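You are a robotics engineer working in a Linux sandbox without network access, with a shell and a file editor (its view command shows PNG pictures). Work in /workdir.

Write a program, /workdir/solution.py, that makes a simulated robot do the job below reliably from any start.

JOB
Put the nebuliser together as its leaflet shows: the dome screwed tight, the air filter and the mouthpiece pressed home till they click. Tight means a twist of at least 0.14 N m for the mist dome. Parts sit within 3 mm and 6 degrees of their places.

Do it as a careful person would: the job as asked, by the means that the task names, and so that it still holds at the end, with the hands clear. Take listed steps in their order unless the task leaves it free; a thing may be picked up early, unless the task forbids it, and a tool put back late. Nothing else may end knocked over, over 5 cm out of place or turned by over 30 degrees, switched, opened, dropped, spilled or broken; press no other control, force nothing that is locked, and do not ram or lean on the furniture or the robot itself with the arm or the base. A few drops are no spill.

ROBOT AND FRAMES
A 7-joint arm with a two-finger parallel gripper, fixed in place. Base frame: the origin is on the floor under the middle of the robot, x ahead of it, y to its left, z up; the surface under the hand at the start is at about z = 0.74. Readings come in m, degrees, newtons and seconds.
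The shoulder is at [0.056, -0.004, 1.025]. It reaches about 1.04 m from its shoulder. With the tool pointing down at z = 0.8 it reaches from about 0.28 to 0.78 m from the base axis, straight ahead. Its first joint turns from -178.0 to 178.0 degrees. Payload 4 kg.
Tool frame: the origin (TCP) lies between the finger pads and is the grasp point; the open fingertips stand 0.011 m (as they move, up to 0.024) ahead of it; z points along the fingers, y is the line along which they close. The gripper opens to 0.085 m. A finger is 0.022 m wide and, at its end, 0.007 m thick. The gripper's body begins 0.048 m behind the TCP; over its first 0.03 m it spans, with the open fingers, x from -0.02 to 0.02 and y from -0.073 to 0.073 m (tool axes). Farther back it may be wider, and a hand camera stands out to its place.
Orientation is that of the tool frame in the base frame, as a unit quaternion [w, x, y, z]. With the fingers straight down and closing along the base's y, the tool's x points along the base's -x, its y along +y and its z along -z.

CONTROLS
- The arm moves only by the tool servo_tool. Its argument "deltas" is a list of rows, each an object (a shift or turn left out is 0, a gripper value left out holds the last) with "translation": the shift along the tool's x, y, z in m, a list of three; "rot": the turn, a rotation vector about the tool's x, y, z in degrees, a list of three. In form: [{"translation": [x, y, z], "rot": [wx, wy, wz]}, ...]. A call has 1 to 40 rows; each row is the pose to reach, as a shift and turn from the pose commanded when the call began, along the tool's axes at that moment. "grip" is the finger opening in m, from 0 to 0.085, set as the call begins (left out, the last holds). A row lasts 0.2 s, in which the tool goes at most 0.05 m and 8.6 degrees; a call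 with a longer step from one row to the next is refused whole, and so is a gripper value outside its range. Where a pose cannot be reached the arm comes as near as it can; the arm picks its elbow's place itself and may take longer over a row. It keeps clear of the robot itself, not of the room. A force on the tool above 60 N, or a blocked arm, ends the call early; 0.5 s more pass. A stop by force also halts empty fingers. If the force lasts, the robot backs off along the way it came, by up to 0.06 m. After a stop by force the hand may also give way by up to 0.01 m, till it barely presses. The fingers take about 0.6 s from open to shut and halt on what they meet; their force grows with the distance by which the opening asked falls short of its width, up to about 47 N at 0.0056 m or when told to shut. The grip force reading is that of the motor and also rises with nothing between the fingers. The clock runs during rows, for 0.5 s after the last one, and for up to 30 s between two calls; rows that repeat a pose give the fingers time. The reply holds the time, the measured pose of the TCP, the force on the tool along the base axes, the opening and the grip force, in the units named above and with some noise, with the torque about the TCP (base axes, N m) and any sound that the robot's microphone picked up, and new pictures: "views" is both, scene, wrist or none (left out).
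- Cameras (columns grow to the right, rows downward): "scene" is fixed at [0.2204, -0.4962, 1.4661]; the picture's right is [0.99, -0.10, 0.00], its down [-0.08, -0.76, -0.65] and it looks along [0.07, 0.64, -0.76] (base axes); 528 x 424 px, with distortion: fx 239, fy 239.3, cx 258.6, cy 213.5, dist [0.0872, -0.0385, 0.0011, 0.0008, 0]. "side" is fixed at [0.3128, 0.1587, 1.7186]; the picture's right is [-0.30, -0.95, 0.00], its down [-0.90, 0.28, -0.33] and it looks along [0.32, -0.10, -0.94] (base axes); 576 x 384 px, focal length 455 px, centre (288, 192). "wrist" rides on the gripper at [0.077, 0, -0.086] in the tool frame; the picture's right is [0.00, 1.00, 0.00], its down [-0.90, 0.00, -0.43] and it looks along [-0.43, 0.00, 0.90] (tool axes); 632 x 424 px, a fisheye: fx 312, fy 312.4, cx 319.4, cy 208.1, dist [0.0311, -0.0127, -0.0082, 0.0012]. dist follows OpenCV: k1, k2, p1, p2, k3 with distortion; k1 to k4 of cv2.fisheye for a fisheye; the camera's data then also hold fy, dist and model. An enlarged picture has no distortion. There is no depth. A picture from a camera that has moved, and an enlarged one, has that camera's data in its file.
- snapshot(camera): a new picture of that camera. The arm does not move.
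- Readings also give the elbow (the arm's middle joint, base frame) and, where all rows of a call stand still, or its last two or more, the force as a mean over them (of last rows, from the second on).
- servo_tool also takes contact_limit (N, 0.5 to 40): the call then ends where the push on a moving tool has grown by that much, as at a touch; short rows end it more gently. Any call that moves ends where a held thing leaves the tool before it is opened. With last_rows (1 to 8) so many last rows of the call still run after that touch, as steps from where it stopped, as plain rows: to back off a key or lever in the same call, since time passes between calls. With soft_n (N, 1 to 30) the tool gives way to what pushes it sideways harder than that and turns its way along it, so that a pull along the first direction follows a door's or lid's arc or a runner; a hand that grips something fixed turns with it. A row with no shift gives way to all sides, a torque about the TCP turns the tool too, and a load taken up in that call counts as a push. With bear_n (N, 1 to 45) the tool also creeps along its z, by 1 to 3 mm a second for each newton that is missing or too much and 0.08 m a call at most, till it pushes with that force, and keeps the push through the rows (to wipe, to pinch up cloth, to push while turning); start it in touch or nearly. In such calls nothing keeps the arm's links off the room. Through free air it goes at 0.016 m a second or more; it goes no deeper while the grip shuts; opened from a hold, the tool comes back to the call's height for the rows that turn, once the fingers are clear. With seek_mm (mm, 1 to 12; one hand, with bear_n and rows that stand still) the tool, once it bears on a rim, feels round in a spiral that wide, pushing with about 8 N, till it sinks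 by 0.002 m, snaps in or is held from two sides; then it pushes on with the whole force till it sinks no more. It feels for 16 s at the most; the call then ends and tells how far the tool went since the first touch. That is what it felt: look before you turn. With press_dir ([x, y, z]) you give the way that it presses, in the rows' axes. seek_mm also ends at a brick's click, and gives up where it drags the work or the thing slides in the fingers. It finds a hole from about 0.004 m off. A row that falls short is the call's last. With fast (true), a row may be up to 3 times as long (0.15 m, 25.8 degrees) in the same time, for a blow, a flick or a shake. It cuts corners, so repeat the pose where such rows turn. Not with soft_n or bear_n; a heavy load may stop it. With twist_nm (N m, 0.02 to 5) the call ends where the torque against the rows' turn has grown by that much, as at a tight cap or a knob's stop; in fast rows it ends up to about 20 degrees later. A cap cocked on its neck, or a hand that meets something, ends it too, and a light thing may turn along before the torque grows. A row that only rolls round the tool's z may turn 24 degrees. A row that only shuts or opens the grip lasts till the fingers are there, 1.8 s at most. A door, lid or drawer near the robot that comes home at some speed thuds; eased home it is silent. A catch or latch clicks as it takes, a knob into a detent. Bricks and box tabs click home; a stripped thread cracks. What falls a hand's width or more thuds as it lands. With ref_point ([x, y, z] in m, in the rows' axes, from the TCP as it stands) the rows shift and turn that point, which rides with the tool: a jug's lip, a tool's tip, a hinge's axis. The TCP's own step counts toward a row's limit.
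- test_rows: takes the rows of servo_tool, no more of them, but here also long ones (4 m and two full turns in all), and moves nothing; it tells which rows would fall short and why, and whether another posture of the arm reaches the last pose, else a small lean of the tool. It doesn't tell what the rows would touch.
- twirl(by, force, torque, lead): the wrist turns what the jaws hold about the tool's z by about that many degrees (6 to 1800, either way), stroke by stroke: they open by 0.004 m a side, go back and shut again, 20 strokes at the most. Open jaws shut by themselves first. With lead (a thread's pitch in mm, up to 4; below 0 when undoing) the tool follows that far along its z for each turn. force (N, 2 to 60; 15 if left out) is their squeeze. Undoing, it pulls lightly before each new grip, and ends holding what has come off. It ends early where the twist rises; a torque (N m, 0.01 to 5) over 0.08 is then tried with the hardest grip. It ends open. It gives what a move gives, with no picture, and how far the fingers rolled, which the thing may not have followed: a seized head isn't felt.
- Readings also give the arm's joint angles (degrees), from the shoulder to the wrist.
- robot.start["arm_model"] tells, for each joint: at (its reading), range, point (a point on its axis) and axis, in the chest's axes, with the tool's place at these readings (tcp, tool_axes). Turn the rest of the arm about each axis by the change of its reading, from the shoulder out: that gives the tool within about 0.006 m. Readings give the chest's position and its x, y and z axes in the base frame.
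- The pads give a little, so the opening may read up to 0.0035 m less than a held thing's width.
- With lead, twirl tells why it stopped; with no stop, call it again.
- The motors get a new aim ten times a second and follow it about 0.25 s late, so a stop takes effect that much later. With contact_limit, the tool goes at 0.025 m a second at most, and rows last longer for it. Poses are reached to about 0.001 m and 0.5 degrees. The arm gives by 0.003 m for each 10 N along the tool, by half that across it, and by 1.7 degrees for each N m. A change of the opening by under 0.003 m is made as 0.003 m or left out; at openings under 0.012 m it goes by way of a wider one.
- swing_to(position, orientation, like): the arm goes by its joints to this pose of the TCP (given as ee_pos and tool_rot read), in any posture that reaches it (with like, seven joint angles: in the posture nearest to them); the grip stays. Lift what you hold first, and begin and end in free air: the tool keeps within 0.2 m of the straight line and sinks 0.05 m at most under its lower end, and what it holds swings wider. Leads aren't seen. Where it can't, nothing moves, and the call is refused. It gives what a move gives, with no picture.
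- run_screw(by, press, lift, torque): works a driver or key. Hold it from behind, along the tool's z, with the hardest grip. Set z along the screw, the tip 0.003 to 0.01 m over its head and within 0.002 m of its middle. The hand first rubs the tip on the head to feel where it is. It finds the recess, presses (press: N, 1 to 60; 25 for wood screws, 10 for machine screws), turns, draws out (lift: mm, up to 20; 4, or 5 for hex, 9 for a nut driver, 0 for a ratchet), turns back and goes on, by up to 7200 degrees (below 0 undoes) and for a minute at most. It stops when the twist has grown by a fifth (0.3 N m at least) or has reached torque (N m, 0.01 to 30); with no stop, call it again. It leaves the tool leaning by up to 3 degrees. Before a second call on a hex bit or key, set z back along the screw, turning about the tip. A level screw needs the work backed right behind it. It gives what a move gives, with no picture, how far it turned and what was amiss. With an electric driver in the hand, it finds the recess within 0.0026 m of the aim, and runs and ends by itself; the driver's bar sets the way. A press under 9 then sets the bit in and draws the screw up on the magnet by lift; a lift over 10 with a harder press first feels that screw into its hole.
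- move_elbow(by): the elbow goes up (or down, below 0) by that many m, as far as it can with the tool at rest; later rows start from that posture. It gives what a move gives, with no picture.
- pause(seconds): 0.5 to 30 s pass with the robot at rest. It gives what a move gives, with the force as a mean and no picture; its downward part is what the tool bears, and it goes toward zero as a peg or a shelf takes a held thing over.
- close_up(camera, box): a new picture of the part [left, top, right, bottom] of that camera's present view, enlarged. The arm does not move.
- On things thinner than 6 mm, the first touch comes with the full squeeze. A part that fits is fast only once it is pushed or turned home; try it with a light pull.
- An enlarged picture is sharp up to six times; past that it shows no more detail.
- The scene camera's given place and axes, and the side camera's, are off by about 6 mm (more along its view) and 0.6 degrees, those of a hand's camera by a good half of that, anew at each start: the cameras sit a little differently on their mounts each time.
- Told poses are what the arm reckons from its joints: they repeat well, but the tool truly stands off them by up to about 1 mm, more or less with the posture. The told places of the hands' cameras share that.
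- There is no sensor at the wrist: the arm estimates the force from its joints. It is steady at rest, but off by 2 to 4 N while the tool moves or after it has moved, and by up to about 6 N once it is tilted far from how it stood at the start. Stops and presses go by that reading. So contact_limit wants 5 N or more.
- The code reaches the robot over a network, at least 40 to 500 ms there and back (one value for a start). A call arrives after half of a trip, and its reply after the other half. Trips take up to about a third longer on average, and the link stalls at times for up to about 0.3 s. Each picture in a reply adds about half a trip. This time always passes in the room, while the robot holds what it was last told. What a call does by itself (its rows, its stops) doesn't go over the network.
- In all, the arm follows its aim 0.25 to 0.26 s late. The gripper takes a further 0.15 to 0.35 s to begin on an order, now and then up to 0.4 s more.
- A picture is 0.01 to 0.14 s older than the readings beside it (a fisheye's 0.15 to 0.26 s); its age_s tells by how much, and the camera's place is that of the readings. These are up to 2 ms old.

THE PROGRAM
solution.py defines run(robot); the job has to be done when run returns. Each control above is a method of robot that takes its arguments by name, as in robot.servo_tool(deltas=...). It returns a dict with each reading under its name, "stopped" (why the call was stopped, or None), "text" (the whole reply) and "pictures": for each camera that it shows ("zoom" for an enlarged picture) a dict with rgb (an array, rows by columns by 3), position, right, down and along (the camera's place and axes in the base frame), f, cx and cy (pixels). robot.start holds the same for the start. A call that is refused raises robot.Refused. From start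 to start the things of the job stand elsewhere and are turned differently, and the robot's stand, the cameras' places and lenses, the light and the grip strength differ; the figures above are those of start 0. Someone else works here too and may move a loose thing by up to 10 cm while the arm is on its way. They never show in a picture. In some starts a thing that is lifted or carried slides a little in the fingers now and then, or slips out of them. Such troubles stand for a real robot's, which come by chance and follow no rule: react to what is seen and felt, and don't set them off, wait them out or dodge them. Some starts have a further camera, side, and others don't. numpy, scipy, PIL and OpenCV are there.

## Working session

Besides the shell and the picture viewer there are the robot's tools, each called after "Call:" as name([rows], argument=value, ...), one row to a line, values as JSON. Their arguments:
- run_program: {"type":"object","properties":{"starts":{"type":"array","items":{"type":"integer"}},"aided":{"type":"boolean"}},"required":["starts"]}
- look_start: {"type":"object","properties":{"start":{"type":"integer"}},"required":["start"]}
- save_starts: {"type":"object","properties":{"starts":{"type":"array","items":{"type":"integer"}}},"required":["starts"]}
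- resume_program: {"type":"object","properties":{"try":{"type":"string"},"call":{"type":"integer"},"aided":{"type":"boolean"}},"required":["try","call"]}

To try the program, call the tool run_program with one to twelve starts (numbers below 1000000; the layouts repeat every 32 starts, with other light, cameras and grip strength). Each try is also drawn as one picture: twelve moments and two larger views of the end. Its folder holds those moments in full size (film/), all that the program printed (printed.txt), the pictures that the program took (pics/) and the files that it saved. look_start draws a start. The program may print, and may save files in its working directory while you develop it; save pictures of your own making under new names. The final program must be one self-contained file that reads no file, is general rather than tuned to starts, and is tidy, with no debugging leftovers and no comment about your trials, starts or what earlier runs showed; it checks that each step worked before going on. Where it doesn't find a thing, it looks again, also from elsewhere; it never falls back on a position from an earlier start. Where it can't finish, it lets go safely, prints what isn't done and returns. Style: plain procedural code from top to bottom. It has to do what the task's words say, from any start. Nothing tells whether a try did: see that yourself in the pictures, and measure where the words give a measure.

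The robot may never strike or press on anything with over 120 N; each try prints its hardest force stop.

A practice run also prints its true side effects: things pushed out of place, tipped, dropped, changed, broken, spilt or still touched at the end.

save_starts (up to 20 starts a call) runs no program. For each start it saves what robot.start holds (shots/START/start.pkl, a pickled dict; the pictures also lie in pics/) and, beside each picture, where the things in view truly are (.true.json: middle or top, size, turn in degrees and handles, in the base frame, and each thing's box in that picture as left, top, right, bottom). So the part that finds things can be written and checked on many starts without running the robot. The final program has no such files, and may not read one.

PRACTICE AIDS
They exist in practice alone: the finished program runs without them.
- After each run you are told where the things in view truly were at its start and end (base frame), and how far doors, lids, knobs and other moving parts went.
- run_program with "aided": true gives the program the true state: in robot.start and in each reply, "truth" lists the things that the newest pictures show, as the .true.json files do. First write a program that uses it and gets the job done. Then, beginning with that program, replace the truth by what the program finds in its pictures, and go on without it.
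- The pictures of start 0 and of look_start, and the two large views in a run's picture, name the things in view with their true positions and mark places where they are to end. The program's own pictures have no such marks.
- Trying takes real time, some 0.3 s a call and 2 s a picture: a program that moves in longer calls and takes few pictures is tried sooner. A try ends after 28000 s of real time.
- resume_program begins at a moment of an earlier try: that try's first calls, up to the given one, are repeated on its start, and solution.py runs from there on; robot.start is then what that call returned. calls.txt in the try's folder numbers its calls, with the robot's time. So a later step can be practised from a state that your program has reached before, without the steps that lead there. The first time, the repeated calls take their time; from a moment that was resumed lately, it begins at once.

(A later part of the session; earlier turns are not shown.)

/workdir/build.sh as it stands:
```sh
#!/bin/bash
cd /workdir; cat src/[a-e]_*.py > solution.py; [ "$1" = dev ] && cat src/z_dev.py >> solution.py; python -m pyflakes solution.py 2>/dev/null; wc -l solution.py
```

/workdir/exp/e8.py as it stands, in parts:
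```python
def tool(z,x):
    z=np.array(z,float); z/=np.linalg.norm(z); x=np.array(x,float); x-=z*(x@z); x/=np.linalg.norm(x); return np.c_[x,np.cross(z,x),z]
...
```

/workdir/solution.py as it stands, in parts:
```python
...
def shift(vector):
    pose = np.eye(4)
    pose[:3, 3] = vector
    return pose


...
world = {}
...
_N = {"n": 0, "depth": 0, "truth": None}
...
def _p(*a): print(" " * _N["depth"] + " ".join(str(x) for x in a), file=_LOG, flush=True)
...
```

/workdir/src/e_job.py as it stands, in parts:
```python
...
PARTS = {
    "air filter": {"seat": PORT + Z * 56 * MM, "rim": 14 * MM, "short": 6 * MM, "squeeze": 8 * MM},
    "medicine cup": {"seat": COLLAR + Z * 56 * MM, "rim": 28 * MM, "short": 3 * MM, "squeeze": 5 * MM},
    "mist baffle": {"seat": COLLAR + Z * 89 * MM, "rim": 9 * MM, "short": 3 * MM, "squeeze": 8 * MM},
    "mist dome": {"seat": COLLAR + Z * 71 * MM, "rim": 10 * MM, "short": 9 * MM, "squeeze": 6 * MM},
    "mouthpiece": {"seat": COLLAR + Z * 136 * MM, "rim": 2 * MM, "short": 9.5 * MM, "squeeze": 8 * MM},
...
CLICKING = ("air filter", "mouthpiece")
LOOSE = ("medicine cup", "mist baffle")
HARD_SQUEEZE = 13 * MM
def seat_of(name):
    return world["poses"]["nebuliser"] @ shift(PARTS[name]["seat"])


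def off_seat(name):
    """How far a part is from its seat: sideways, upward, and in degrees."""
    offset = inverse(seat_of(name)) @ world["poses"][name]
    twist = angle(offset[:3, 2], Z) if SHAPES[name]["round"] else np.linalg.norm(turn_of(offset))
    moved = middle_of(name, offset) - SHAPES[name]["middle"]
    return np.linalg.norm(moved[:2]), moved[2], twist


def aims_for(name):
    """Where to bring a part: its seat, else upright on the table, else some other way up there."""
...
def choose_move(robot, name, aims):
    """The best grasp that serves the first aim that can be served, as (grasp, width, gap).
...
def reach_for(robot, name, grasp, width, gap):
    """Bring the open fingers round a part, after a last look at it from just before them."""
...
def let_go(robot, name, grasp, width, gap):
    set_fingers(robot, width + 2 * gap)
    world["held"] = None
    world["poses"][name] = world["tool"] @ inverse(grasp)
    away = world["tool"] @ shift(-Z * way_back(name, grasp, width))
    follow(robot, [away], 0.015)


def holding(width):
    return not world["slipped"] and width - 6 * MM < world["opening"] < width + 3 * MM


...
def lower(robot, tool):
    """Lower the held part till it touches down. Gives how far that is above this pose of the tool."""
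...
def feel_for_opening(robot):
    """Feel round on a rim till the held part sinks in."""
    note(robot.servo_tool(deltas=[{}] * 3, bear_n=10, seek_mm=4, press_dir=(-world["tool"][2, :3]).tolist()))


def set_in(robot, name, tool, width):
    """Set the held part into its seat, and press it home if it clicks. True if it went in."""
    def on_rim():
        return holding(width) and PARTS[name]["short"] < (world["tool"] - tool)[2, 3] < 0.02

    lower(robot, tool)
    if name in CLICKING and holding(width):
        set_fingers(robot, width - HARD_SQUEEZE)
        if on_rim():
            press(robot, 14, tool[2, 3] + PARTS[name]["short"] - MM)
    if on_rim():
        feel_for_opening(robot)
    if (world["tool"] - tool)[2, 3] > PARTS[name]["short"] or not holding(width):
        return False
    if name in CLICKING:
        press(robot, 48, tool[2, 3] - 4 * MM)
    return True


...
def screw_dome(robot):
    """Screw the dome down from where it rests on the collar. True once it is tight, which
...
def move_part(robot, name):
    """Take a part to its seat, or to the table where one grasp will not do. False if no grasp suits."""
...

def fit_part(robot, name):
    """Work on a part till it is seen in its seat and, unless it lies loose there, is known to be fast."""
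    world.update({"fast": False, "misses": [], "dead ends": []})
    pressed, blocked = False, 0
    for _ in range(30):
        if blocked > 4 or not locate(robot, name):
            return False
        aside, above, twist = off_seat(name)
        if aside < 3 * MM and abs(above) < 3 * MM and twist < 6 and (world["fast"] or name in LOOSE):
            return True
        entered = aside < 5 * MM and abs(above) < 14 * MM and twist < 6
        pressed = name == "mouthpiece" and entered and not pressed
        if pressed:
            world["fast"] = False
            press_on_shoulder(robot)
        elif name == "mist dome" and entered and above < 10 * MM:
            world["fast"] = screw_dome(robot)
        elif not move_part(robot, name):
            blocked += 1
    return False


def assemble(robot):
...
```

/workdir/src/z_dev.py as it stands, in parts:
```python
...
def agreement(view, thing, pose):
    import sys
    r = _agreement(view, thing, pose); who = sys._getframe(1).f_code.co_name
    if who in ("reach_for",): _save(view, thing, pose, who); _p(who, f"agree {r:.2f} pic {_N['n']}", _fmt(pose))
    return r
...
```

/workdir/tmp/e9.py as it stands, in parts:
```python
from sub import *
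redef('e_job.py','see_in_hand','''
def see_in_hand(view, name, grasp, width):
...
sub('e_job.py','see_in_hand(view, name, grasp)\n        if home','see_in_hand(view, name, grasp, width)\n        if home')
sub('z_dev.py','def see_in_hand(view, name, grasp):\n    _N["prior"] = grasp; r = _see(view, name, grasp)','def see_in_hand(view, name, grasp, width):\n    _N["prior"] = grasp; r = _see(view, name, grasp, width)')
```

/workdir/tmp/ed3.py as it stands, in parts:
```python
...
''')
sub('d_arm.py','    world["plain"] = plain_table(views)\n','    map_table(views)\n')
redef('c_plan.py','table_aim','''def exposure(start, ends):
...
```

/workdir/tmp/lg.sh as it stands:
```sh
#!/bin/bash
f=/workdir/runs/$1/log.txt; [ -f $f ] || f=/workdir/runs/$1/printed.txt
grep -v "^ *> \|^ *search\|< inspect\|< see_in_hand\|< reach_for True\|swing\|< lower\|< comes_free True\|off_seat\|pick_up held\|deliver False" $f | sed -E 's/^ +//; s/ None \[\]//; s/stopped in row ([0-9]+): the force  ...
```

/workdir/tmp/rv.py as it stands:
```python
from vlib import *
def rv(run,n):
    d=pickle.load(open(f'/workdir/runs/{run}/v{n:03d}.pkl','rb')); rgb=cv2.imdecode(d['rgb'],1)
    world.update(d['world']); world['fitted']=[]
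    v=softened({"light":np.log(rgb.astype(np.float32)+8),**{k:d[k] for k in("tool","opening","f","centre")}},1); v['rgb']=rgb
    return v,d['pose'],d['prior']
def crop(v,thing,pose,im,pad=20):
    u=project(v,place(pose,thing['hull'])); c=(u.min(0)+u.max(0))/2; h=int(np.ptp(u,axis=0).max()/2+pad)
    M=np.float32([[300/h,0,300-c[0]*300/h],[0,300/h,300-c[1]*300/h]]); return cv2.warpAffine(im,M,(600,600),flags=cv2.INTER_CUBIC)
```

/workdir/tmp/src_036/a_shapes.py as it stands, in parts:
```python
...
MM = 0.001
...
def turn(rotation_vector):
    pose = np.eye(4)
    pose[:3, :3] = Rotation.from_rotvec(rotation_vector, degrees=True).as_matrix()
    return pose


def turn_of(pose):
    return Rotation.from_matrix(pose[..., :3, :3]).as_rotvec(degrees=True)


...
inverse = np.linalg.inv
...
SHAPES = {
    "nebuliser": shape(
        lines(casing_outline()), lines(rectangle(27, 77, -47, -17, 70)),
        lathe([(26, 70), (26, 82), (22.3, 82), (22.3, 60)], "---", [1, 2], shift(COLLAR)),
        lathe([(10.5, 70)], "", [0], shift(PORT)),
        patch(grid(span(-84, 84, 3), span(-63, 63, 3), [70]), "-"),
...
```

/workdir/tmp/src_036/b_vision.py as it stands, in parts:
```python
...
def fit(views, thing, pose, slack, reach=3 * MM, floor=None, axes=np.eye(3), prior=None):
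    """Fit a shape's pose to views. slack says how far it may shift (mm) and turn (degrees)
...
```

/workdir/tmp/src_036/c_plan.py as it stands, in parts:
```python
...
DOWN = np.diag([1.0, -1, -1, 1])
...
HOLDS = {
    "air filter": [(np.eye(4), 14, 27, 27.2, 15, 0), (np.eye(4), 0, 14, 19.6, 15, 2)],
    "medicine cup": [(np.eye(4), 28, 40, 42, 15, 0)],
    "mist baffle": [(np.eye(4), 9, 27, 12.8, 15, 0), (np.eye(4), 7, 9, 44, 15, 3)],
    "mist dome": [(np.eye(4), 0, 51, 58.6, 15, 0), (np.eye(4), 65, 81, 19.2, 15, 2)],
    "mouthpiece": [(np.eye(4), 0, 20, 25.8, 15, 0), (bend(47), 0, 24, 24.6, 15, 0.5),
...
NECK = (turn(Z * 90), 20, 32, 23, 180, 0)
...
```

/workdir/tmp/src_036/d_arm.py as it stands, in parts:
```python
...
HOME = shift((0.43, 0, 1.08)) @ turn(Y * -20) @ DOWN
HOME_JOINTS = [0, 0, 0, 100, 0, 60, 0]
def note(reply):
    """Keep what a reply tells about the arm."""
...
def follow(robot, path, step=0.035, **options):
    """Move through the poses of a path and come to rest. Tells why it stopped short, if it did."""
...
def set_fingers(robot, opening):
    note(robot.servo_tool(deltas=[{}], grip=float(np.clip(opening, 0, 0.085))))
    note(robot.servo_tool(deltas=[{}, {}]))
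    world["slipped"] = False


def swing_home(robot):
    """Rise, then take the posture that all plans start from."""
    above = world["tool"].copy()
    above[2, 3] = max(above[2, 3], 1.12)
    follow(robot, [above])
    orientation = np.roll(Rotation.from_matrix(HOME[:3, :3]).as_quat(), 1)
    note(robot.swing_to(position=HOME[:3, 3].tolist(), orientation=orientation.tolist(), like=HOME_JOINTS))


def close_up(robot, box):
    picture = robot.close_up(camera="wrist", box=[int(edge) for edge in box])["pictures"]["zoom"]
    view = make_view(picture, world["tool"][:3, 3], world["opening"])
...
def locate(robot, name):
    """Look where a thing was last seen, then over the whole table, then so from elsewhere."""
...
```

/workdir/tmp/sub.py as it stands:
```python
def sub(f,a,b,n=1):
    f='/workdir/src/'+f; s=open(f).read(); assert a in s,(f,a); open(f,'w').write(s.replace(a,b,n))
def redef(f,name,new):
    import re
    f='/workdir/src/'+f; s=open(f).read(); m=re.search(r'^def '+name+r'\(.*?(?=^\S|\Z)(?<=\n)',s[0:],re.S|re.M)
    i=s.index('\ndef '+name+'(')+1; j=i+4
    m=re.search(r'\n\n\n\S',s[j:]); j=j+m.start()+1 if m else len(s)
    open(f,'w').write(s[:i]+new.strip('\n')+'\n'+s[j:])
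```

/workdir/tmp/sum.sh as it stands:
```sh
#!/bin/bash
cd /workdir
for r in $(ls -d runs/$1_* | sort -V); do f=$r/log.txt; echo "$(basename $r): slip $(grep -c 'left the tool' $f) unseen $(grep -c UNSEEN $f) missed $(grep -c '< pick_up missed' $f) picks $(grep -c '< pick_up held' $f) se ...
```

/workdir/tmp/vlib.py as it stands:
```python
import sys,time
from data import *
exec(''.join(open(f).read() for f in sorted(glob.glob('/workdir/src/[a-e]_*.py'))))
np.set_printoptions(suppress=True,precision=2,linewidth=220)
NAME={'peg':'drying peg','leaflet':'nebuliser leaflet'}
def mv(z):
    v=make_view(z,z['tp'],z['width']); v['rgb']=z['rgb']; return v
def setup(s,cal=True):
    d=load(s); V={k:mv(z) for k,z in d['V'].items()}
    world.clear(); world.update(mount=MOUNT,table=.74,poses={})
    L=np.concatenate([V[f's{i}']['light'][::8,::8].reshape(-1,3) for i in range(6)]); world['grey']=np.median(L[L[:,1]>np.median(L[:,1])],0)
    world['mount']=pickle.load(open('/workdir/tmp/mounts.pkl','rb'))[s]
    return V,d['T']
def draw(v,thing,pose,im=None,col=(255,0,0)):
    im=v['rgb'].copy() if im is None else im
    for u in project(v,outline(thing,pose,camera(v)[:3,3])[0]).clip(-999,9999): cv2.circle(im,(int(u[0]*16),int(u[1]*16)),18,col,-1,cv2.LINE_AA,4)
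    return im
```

```bash
cd /workdir/tmp; python - <<'E'
from sub import *
sub('d_arm.py','''    note(robot.swing_to(position=HOME[:3, 3].tolist(), orientation=orientation.tolist(), like=HOME_JOINTS))
''','''    try:
        note(robot.swing_to(position=HOME[:3, 3].tolist(), orientation=orientation.tolist(), like=HOME_JOINTS))
    except robot.Refused:
        follow(robot, [shift(Z * 0.04) @ HOME, HOME])
''')
E
cd /workdir; cat > exp/s5.py <<'E'

_press5 = press
def press(robot, limit, lowest):
    if limit == 48 and world["held"] and world["held"][0] == "mouthpiece" and not _N.get("skipped"):
        _N["skipped"] = True; _p("FORCED SKIP"); return
    return _press5(robot, limit, lowest)
E
./build.sh dev; cat exp/s5.py >> solution.py
```

```text
1685 solution.py
```

Call:
run_program(starts=[44,45,46,47,50,54])

```text
start 44: the program ran to its end; ended at 797 s after 426 calls; force stops 0; side effects: none; picture: runs/037_start44/film.png
truly, at the start (base frame, m): nebuliser middle [0.662, -0.253, 0.781], turned 84.0 degrees; medicine cup middle [0.745, 0.177, 0.76], turned 80.0 degrees; mist baffle middle [0.485, 0.234, 0.754], turned 169.0 degrees; air filter middle [0.57, 0.141, 0.754], turned -150.0 degrees; mist dome middle [0.617, -0.05, 0.769], turned -175.0 degrees; mouthpiece middle [0.71, 0.018, 0.752], turned -74.0 degrees; drying peg middle [0.515, -0.23, 0.752], turned -90.0 degrees
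truly, at the end (base frame, m): nebuliser middle [0.661, -0.253, 0.781], turned 83.0 degrees; medicine cup middle [0.652, -0.292, 0.816], turned 44.0 degrees; mist baffle middle [0.652, -0.291, 0.843], turned 162.0 degrees; air filter middle [0.642, -0.192, 0.81], turned 158.0 degrees; mist dome middle [0.652, -0.292, 0.852], turned -38.0 degrees; mouthpiece middle [0.658, -0.293, 0.907], turned 82.0 degrees; drying peg middle [0.515, -0.23, 0.752], turned -90.0 degrees
The nebuliser is assembled.

start 45: the program ran to its end; ended at 964 s after 480 calls; force stops 0; side effects: none; picture: runs/037_start45/film.png
truly, at the start (base frame, m): nebuliser middle [0.552, -0.029, 0.781], turned -87.0 degrees; medicine cup middle [0.483, 0.347, 0.76], turned -127.0 degrees; mist baffle middle [0.526, 0.166, 0.754], turned 79.0 degrees; air filter middle [0.588, 0.224, 0.754], turned 52.0 degrees; mist dome middle [0.65, -0.251, 0.769], turned -165.0 degrees; mouthpiece middle [0.661, 0.068, 0.752], turned 175.0 degrees; drying peg middle [0.515, -0.18, 0.752], turned -90.0 degrees
truly, at the end (base frame, m): nebuliser middle [0.552, -0.029, 0.781], turned -88.0 degrees; medicine cup middle [0.555, 0.012, 0.816], turned -111.0 degrees; mist baffle middle [0.555, 0.011, 0.843], turned 97.0 degrees; air filter middle [0.579, -0.086, 0.81], turned -15.0 degrees; mist dome middle [0.555, 0.011, 0.852], turned -145.0 degrees; mouthpiece middle [0.548, 0.011, 0.907], turned -88.0 degrees; drying peg middle [0.515, -0.18, 0.752], turned -90.0 degrees
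The nebuliser is assembled.

start 46: the program ran to its end; ended at 861 s after 468 calls; force stops 0; side effects: none; picture: runs/037_start46/film.png
truly, at the start (base frame, m): nebuliser middle [0.607, 0.0, 0.781], turned -106.0 degrees; medicine cup middle [0.611, 0.341, 0.76], turned 61.0 degrees; mist baffle middle [0.671, 0.213, 0.754], turned 96.0 degrees; air filter middle [0.604, 0.266, 0.754], turned -24.0 degrees; mist dome middle [0.754, -0.256, 0.769], turned 99.0 degrees; mouthpiece middle [0.617, -0.235, 0.752], turned 34.0 degrees
truly, at the end (base frame, m): nebuliser middle [0.607, 0.0, 0.781], turned -108.0 degrees; medicine cup middle [0.624, 0.037, 0.816], turned 44.0 degrees; mist baffle middle [0.624, 0.036, 0.843], turned 78.0 degrees; air filter middle [0.614, -0.063, 0.81], turned -28.0 degrees; mist dome middle [0.623, 0.037, 0.852], turned -122.0 degrees; mouthpiece middle [0.617, 0.039, 0.906], turned -109.0 degrees; drying peg middle [0.565, -0.18, 0.752], turned -90.0 degrees
The nebuliser is assembled.

start 47: the program ran to its end; ended at 891 s after 466 calls; force stops 0; side effects: none; picture: runs/037_start47/film.png
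truly, at the start (base frame, m): nebuliser middle [0.713, 0.059, 0.781], turned -76.0 degrees; medicine cup middle [0.581, 0.21, 0.76], turned -91.0 degrees; mist baffle middle [0.556, 0.057, 0.754], turned 4.0 degrees; air filter middle [0.584, -0.162, 0.754], turned 57.0 degrees; mist dome middle [0.667, -0.184, 0.769], turned -114.0 degrees; mouthpiece middle [0.487, -0.032, 0.752], turned 91.0 degrees; drying peg middle [0.565, -0.28, 0.752], turned -90.0 degrees
truly, at the end (base frame, m): nebuliser middle [0.713, 0.06, 0.781], turned -77.0 degrees; medicine cup middle [0.709, 0.1, 0.816], turned -77.0 degrees; mist baffle middle [0.709, 0.1, 0.843], turned 47.0 degrees; air filter middle [0.752, 0.01, 0.81], turned 56.0 degrees; mist dome middle [0.709, 0.1, 0.852], turned 72.0 degrees; mouthpiece middle [0.702, 0.099, 0.907], turned -81.0 degrees
The nebuliser is assembled.

start 50: the program ran to its end; ended at 985 s after 526 calls; force stops 0; side effects: none; picture: runs/037_start50/film.png
truly, at the start (base frame, m): nebuliser middle [0.669, 0.006, 0.781], turned -15.0 degrees; medicine cup middle [0.921, 0.32, 0.76], turned 98.0 degrees; mist baffle middle [0.687, 0.301, 0.754], turned -142.0 degrees; air filter middle [0.774, 0.144, 0.754], turned 174.0 degrees; mist dome middle [0.623, 0.183, 0.769], turned -81.0 degrees; mouthpiece middle [0.581, -0.225, 0.752], turned 35.0 degrees; drying peg middle [0.615, -0.18, 0.752], turned -90.0 degrees
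truly, at the end (base frame, m): nebuliser middle [0.669, 0.006, 0.781], turned -16.0 degrees; medicine cup middle [0.631, 0.021, 0.816], turned 22.0 degrees; mist baffle middle [0.63, 0.021, 0.843], turned -158.0 degrees; air filter middle [0.732, 0.015, 0.81], turned 157.0 degrees; mist dome middle [0.632, 0.022, 0.852], turned 119.0 degrees; mouthpiece middle [0.63, 0.015, 0.907], turned -15.0 degrees; drying peg middle [0.615, -0.18, 0.752], turned -90.0 degrees
The nebuliser is assembled.

start 54: the program ran to its end; ended at 957 s after 497 calls; force stops 0; side effects: none; picture: runs/037_start54/film.png
truly, at the start (base frame, m): nebuliser middle [0.603, 0.095, 0.781], turned 118.0 degrees; medicine cup middle [0.558, 0.328, 0.76], turned -34.0 degrees; mist baffle middle [0.678, 0.353, 0.754], turned -3.0 degrees; air filter middle [0.571, 0.248, 0.754], turned 148.0 degrees; mist dome middle [0.566, -0.249, 0.769], turned 4.0 degrees; mouthpiece middle [0.64, -0.089, 0.755], turned -68.0 degrees
truly, at the end (base frame, m): nebuliser middle [0.603, 0.096, 0.781], turned 116.0 degrees; medicine cup middle [0.617, 0.057, 0.816], turned -54.0 degrees; mist baffle middle [0.617, 0.058, 0.843], turned -51.0 degrees; air filter middle [0.555, 0.137, 0.81], turned 84.0 degrees; mist dome middle [0.616, 0.057, 0.852], turned -154.0 degrees; mouthpiece middle [0.622, 0.061, 0.907], turned 116.0 degrees; drying peg middle [0.664, -0.149, 0.752], turned -93.0 degrees
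The nebuliser is assembled.
```

```bash
cd /workdir; bash tmp/sum.sh 037; for s in 44 45 46 47 50 54; do echo "== $s"; sed -n '/FORCED/,$p' runs/037_start$s/log.txt > /tmp/x.txt; mkdir -p runs/x; cp /tmp/x.txt runs/x/log.txt; bash tmp/lg.sh x | head -30; grep '< off_seat' /tmp/x.txt; grep "hand agree" runs/037_start$s/log.txt | tail -1; done; rm -r runs/x
```

```text
037_start44: slip 0 unseen 0 missed 0 picks 7 seek 0 nopress 0 noplan 0 noend 0 screw 1 OOR 0 limit 0 tw 0.5, 0.78
037_start45: slip 0 unseen 1 missed 1 picks 7 seek 0 nopress 0 noplan 0 noend 0 screw 1 OOR 0 limit 0 tw 0.8, 0.8
037_start46: slip 0 unseen 0 missed 0 picks 8 seek 0 nopress 0 noplan 0 noend 0 screw 1 OOR 0 limit 0 tw 0.64, 0.67
037_start47: slip 0 unseen 1 missed 1 picks 7 seek 0 nopress 0 noplan 0 noend 0 screw 1 OOR 0 limit 0 tw 0.51, 0.7
037_start50: slip 0 unseen 0 missed 0 picks 10 seek 0 nopress 0 noplan 0 noend 0 screw 1 OOR 0 limit 0 tw 0.61, 0.91
037_start54: slip 0 unseen 0 missed 0 picks 9 seek 0 nopress 0 noplan 0 noend 0 screw 1 OOR 0 limit 0 tw 0.4, 0.64
== 44
FORCED SKIP
< set_in True
< deliver None
seen mouthpiece 0.90 pic 45 <[ 651.2 -291.5  882.8] z[0,0,1.0] x[0.14,0.99,0]>
< choose_move (<[ 0.   3.7 47.1] z[0,-0.17,-0.98] x[0,-0.98,0.17]>,0.0230,0.0080)
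reach_for agree 0.94 pic 46 <[ 651.  -291.6  882.4] z[0,0,1.0] x[0.13,0.99,0]>
! 406 pause [0.6475,-0.2903,0.9295] F [-0.1,2.9,1.0] w 0.0232
! 412 [0.6472,-0.2912,0.9234] F [-0.8,2.0,14.4] w 0.0227 None ['heard: snap']
< press None
< press_on_shoulder None
seen mouthpiece 0.89 pic 48 <[ 651.3 -291.6  877. ] z[0,0,1.0] x[0.14,0.99,0]>
< fit_part True
 < off_seat (0.0001,0.0068,0.9666) 0s
 < off_seat (0.0001,0.0010,0.9601) 0s
  hand agree 0.91 pic 43 moved [ 0.1 -0.2 -0.5] [-0.1  0.3 -0.8]
== 45
FORCED SKIP
< set_in True
< deliver None
seen mouthpiece 0.88 pic 54 <[553.9  10.8 882.4] z[-0.01,0,1.0] x[0.03,-1.0,0]>
< choose_move (<[ 0.   0.  45.9] z[0,0,-1.0] x[0,1.0,0]>,0.0230,0.0080)
reach_for agree 0.94 pic 55 <[554.1  10.8 882.9] z[-0.01,0,1.0] x[0.03,-1.0,0]>
! 458 pause [0.554,0.0116,0.9285] F [0.1,0.1,0.9] w 0.0228
! 466 [0.5539,0.0112,0.9218] F [0.4,-0.7,27.2] w 0.0228 None ['heard: snap']
< press None
< press_on_shoulder None
seen mouthpiece 0.87 pic 57 <[554.   10.5 876.5] z[0,0,1.0] x[0.03,-1.0,0]>
< fit_part True
 < off_seat (0.0002,0.0063,0.4515) 0s
 < off_seat (0.0002,0.0004,0.3351) 0s
  hand agree 0.63 pic 52 moved [ 0.5 -0.  -0.9] [-0.1  0.6  0.1]
== 46
FORCED SKIP
< set_in True
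< deliver None
seen mouthpiece 0.86 pic 49 <[622.7  36.7 883.4] z[0,0,1.0] x[-0.32,-0.95,0]>
< choose_move (<[ 0.   0.  45.9] z[0,0,-1.0] x[0,1.0,0]>,0.0230,0.0080)
reach_for agree 0.91 pic 50 <[623.1  37.3 883. ] z[0,0,1.0] x[-0.32,-0.95,0]>
! 447 pause [0.6224,0.0373,0.9294] F [-0.1,0.9,3.8] w 0.0232
! 454 [0.6227,0.0373,0.9232] F [0.3,0.1,24.8] w 0.0228 None ['heard: snap']
< press None
< press_on_shoulder None
seen mouthpiece 0.87 pic 52 <[622.7  37.1 877.1] z[0,0,1.0] x[-0.32,-0.95,0]>
< fit_part True
 < off_seat (0.0002,0.0073,0.9394) 0s
 < off_seat (0.0003,0.0011,0.9906) 0s
  hand agree 0.72 pic 47 moved [ 0.6 -0.3 -1. ] [ 0.1 -0.1 -0.5]
== 47
FORCED SKIP
< set_in True
< deliver None
seen mouthpiece 0.91 pic 51 <[708.  100.9 882.7] z[0,-0.02,1.0] x[0.15,-0.99,-0.02]>
< choose_move (<[-0.  -3.7 47.1] z[0,0.17,-0.98] x[0,0.98,0.17]>,0.0230,0.0080)
reach_for agree 0.95 pic 52 <[708.  100.9 882.8] z[0,-0.02,1.0] x[0.15,-0.99,-0.02]>
! 442 pause [0.7047,0.0987,0.9303] F [0,0.3,0.1] w 0.0227
! 452 [0.7046,0.0993,0.9241] F [-0.6,1.3,26.3] w 0.0227 None ['heard: snap']
< press None
< press_on_shoulder None
seen mouthpiece 0.89 pic 54 <[708.3 100.9 877. ] z[0,-0.01,1.0] x[0.15,-0.99,-0.01]>
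< fit_part True
 < off_seat (0.0003,0.0066,4.8950) 0s
 < off_seat (0.0001,0.0010,4.6863) 0s
  hand agree 0.63 pic 49 moved [-0.1 -0.7 -0.2] [-0.3  0.7  4.7]
== 50
FORCED SKIP
< set_in True
< deliver None
seen mouthpiece 0.86 pic 58 <[630.9  21.9 882.8] z[0,0,1.0] x[0.96,-0.27,0]>
< choose_move (<[ 0.   0.  45.9] z[0,0,-1.0] x[0,1.0,0]>,0.0230,0.0080)
reach_for agree 0.93 pic 59 <[631.2  21.1 882.7] z[0,0,1.0] x[0.96,-0.27,0]>
! 503 pause [0.6309,0.0212,0.929] F [-0.9,0,2.4] w 0.0232
! 511 [0.6311,0.0214,0.9224] F [1.8,0.6,25.8] w 0.0228 None ['heard: snap']
< press None
< press_on_shoulder None
seen mouthpiece 0.84 pic 61 <[631.   21.7 876.9] z[-0.01,0,1.0] x[0.96,-0.26,0.01]>
< fit_part True
 < off_seat (0.0003,0.0068,0.4401) 0s
 < off_seat (0.0003,0.0009,0.7764) 0s
  hand agree 0.81 pic 56 moved [ 0.2  0.1 -0.3] [ 0.3  0.1 -0.2]
== 54
FORCED SKIP
< set_in True
< deliver None
seen mouthpiece 0.91 pic 55 <[616.3  56.5 882.7] z[0.01,0.01,1.0] x[-0.43,0.9,-0.01]>
< choose_move (<[ 0.   0.  45.9] z[0,0,-1.0] x[0,-1.0,0]>,0.0230,0.0080)
reach_for agree 0.86 pic 56 <[616.3  56.5 882.9] z[0.01,0.01,1.0] x[-0.43,0.9,-0.01]>
! 476 pause [0.6175,0.0572,0.929] F [0.6,1.4,1.6] w 0.0232
! 483 [0.6168,0.0577,0.9223] F [1.4,1.8,19.5] w 0.0228 None ['heard: snap']
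< press None
< press_on_shoulder None
seen mouthpiece 0.90 pic 58 <[616.3  56.5 876.7] z[0,0.01,1.0] x[-0.43,0.9,-0.01]>
< fit_part True
 < off_seat (0.0002,0.0066,0.8141) 0s
 < off_seat (0.0003,0.0006,0.9021) 0s
  hand agree 0.96 pic 53 moved [ 0.3 -0.2 -1.6] [-0.1  0.1 -0.9]
```

```bash
cd /workdir/tmp; cat > t31.py <<'E'
from rv import *
out=[]
for run,n in (('037_start47',49),('037_start45',52),('037_start46',47)):
    v,pose,prior=rv(run,n); th=SHAPES['mouthpiece']; world['poses'].pop('mouthpiece',None)
    print(run, turn_of(inverse(prior)@DOWN), prior[:3,3]*1000)
    p0=v['tool']@inverse(prior)
    for spin in range(-12,13,2):
        p=fit([v],th,p0@turn(Z*spin),(2,.3,2,.7,1.5,2),1.5*MM,axes=v['tool'][:3,:3])
        print(spin, f'{agreement(v,th,p):.2f}', turn_of(inverse(p0)@p), (inverse(p0)@p)[:3,3]*1000)
    p=fit([v],th,p0,(2,.3,2,.7,1.5,2),1.5*MM,axes=v['tool'][:3,:3])
    g=(255*(v['rgb']/255.)**.6).astype(np.uint8)
    out.append(np.vstack([crop(v,th,pose,draw(v,th,pose,g.copy())),crop(v,th,pose,draw(v,th,p,g.copy()))]))
cv2.imwrite('m.png',np.hstack(out)[...,::-1])
E
python t31.py
```

```text
037_start47 [-3.93 -3.93 89.94] [-0.   -1.59 28.19]
-12 0.67 [  0.48   0.22 -11.89] [-0.01  0.1   0.13]
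-10 0.65 [  0.41   0.07 -10.55] [0.05 0.12 0.18]
-8 0.64 [ 0.5   0.24 -8.45] [0.01 0.1  0.09]
-6 0.66 [ 0.36  0.33 -6.5 ] [0.05 0.28 0.55]
-4 0.63 [ 0.72  0.06 -4.68] [0.03 0.21 0.31]
-2 0.65 [ 0.87 -0.14 -3.14] [0.09 0.2  0.2 ]
0 0.58 [ 0.56 -0.12 -0.72] [0.01 0.12 0.14]
2 0.60 [0.25 0.45 1.12] [0.04 0.22 0.47]
4 0.55 [ 0.53 -0.1   3.65] [0.01 0.19 0.23]
6 0.52 [0.66 0.   6.25] [-0.04 -0.07 -0.34]
8 0.65 [0.41 0.54 6.72] [0.12 0.25 0.36]
10 0.60 [0.35 0.47 8.72] [0.06 0.09 0.08]
12 0.58 [ 0.42  0.39 10.58] [ 0.05 -0.11 -0.38]
037_start45 [ 13.73  10.54 104.32] [-1.92  7.17 29.99]
-12 0.57 [  0.55   0.29 -11.7 ] [-0.25  0.86  0.72]
-10 0.57 [ 0.58  0.25 -9.87] [-0.25  0.88  0.75]
-8 0.61 [ 0.56  0.34 -7.41] [-0.3   0.87  0.74]
-6 0.64 [ 0.55  0.33 -5.43] [-0.3   0.89  0.77]
-4 0.64 [ 0.64  0.17 -4.02] [-0.25  0.93  0.78]
-2 0.63 [ 0.63  0.   -2.38] [-0.19  0.96  0.82]
0 0.63 [ 0.61  0.08 -0.05] [-0.25  1.02  0.88]
2 0.65 [ 0.65 -0.27  0.99] [-0.1   1.01  0.87]
4 0.63 [ 0.65 -0.67  2.35] [0.11 0.98 0.86]
6 0.54 [ 0.6  -0.16  5.64] [-0.2   1.    0.87]
8 0.54 [ 0.45 -0.57  6.53] [0.01 0.95 0.88]
10 0.45 [ 0.51 -0.3   9.62] [-0.17  1.02  0.91]
12 0.45 [ 0.56 -0.33 11.59] [-0.17  0.98  0.85]
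037_start46 [-3.93 -3.93 89.94] [-0.   -1.59 28.19]
-12 0.62 [  0.18   0.28 -10.96] [-0.47  0.7   1.39]
-10 0.58 [-0.14  0.18 -8.95] [-0.47  0.69  1.52]
-8 0.58 [-0.1   0.12 -7.26] [-0.43  0.68  1.49]
-6 0.62 [-0.11  0.22 -5.  ] [-0.47  0.58  1.2 ]
-4 0.72 [-0.11  0.62 -1.15] [-0.64  0.47  0.99]
-2 0.73 [-0.12  0.41 -0.22] [-0.56  0.48  1.03]
0 0.72 [-0.15  0.09  0.47] [-0.4   0.45  1.03]
2 0.70 [-0.21 -0.15  1.27] [-0.29  0.45  1.06]
4 0.61 [0.31 0.17 4.71] [-0.44  0.41  0.86]
6 0.63 [0.26 0.12 6.77] [-0.43  0.46  0.9 ]
8 0.61 [0.03 0.07 8.96] [-0.46  0.5   1.  ]
10 0.60 [ 0.1   0.3  11.38] [-0.5   0.29  0.61]
12 0.59 [ 0.17  0.18 12.61] [-0.42  0.26  0.53]
```

View /workdir/tmp/m.png

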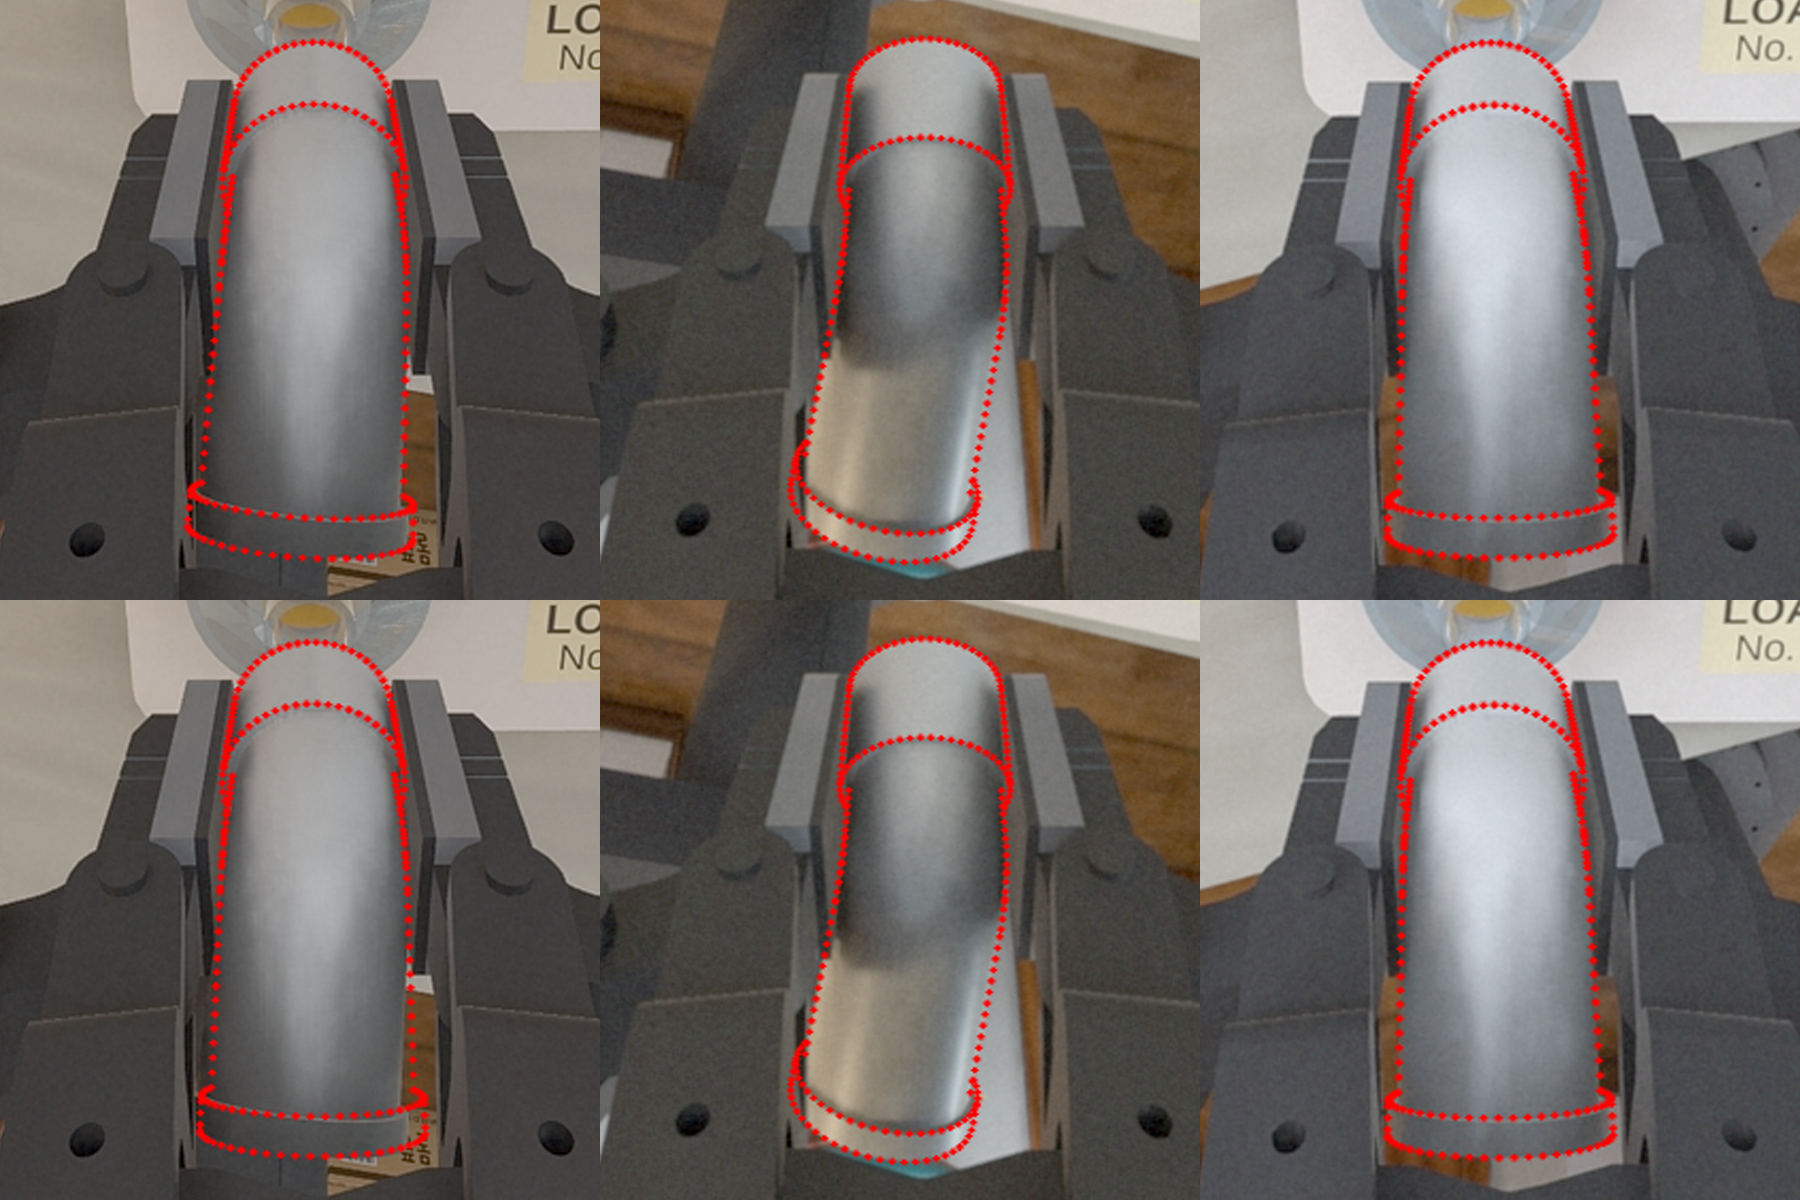

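```bash
cd /workdir/tmp; cat t23.py | head -50; python - <<'E'
from sub import *
redef('e_job.py','set_in','''
def set_in(robot, name, tool, width):
    """Set the held part into its seat; the air filter is pressed home at once. True if it went in."""
    def on_rim():
        return holding(width) and PARTS[name]["short"] < (world["tool"] - tool)[2, 3] < 0.02

    lower(robot, tool)
    if name in CLICKING and on_rim():
        press(robot, 14, tool[2, 3] + PARTS[name]["short"] - MM)
    if on_rim():
        feel_for_opening(robot)
    if (world["tool"] - tool)[2, 3] > PARTS[name]["short"] or not holding(width):
        return False
    if name == "air filter":
        set_fingers(robot, width - HARD_SQUEEZE)
        press(robot, 48, tool[2, 3] - 4 * MM)
    return True
''')
redef('e_job.py','press_on_shoulder','''
def press_mouthpiece(robot):
    """Take the mouthpiece where it sits loose on the dome and turn it true. Once clicked it stays
    as it is, so it is pressed home only if it was seen to need hardly any turn."""
    name, seat = "mouthpiece", seat_of("mouthpiece")
    _, above, twist = off_seat(name)
    move = choose_move(robot, name, [dict(next(aims_for(name)), holds=holds) for holds in ([NECK], HOLDS[name][:1])])
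    if move and reach_for(robot, name, *move):
        grasp, width, _ = move
        set_fingers(robot, width - HARD_SQUEEZE)
        if above > 3 * MM and twist > 1.5:
            follow(robot, [shift((world["poses"][name] - seat)[:3, 3]) @ seat @ grasp], contact_limit=10)
        if twist < 3:
            press(robot, 48, (seat @ grasp)[2, 3] - 8 * MM)
        let_go(robot, name, *move)
''')
redef('e_job.py','fit_part','''
def fit_part(robot, name):
    """Work on a part till it is seen in its seat and, unless it lies loose there, is known to be fast."""
    world.update({"fast": False, "misses": [], "dead ends": []})
    presses = blocked = 0
    for _ in range(30):
        if blocked > 4 or not locate(robot, name):
            return False
        aside, above, twist = off_seat(name)
        if aside < 3 * MM and abs(above) < 3 * MM and twist < 6 and (world["fast"] or name in LOOSE):
            return True
        entered = aside < 5 * MM and abs(above) < 14 * MM
        if name == "mouthpiece" and entered and twist < 20 and presses < 3:
            presses += 1
            press_mouthpiece(robot)
        elif name == "mist dome" and entered and twist < 6 and above < 10 * MM:
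            world["fast"] = screw_dome(robot)
        else:
            presses = 0
            blocked += not move_part(robot, name)
    return False
''')
sub('z_dev.py','press_on_shoulder','press_mouthpiece')
E
```

```text
from vlib import *
cv2.setNumThreads(1)
old=False
if old:
    src=open('src_034/c_plan.py').read(); exec(src[src.index('def table_aim'):src.index('def viewpoints')])
ims=[]; tot=[]
for s in range(int(sys.argv[1]),32,2):
    V,T=setup(s); world['poses']=pickle.load(open(f'poses{s}.pkl','rb')); map_table([V[f's{i}'] for i in range(6)]); world['fitted']=[]
    line=f'{s:2d}'; t0=time.time(); legs=[]; risk=0
    for name in PARTS:
        first=world['poses'][name]
        if name in ('mist dome','mouthpiece'):
            set_pose(name,world['poses'][name]); line+=f' |{name[-3:]}'; world['dead ends']=[]; nd=0
            for k in range(5):
                plan_ahead(name); line+='*'*(len(world['dead ends'])-nd); nd=len(world['dead ends']); pose=world['poses'][name]
                for n,aim in enumerate(aims_for(name)):
                    M=moves(name,pose,aim)
                    if M: break
                if not M: line+=' NONE'; break
                c,pose,g,w,e=M[0]; lv=tightness((pose@g)[None],w,way_back(name,g,w))[0]
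                a,b=middle_of(name,pose),middle_of(name,e); x=exposure(a,b[None,:2])[0]; legs.append((name,a,b))
                if name=='mouthpiece': risk+=x
                line+=f' {"HSLLL"[n]}{c:.1f}(w{w*1000:.0f} {tilt_of(pose@g):.0f}/{tilt_of(e@g):.0f}{"t"*lv} {x*100:.0f})'
                set_pose(name,e)
                if aim['home']: break
        world['poses'][name]=seat_of(name)
        if not old:
            m=np.zeros(MAP_SIZE,np.uint8); m[cells(place(first,SHAPES[name]['hull']))]=1
            if name!='mouthpiece': world['plain']|=(cv2.dilate(m,disc(31))>0)&(world['inland']>0)
    tot.append(risk); print(line,f'{time.time()-t0:.0f}s',flush=True)
    map_heights(); H=world['heights'][2]
    im=np.zeros((*MAP_SIZE,3),np.uint8); im[world['plain']]=200; im[(H>TABLE+MM)&(H<TABLE+.2695)]=(255,150,150)
    for name,a,b in legs:
        cv2.arrowedLine(im,tuple(int(v) for v in cells(a))[::-1],tuple(int(v) for v in cells(b))[::-1],(0,0,255) if name=='mouthpiece' else (0,140,0),3)
    ims.append(im[::-1,::-1][50:450,100:680])
print(np.mean(tot)); mont(ims,6,300,labels=range(int(sys.argv[1]),32,2),out=f'm{sys.argv[1]}.png')
```

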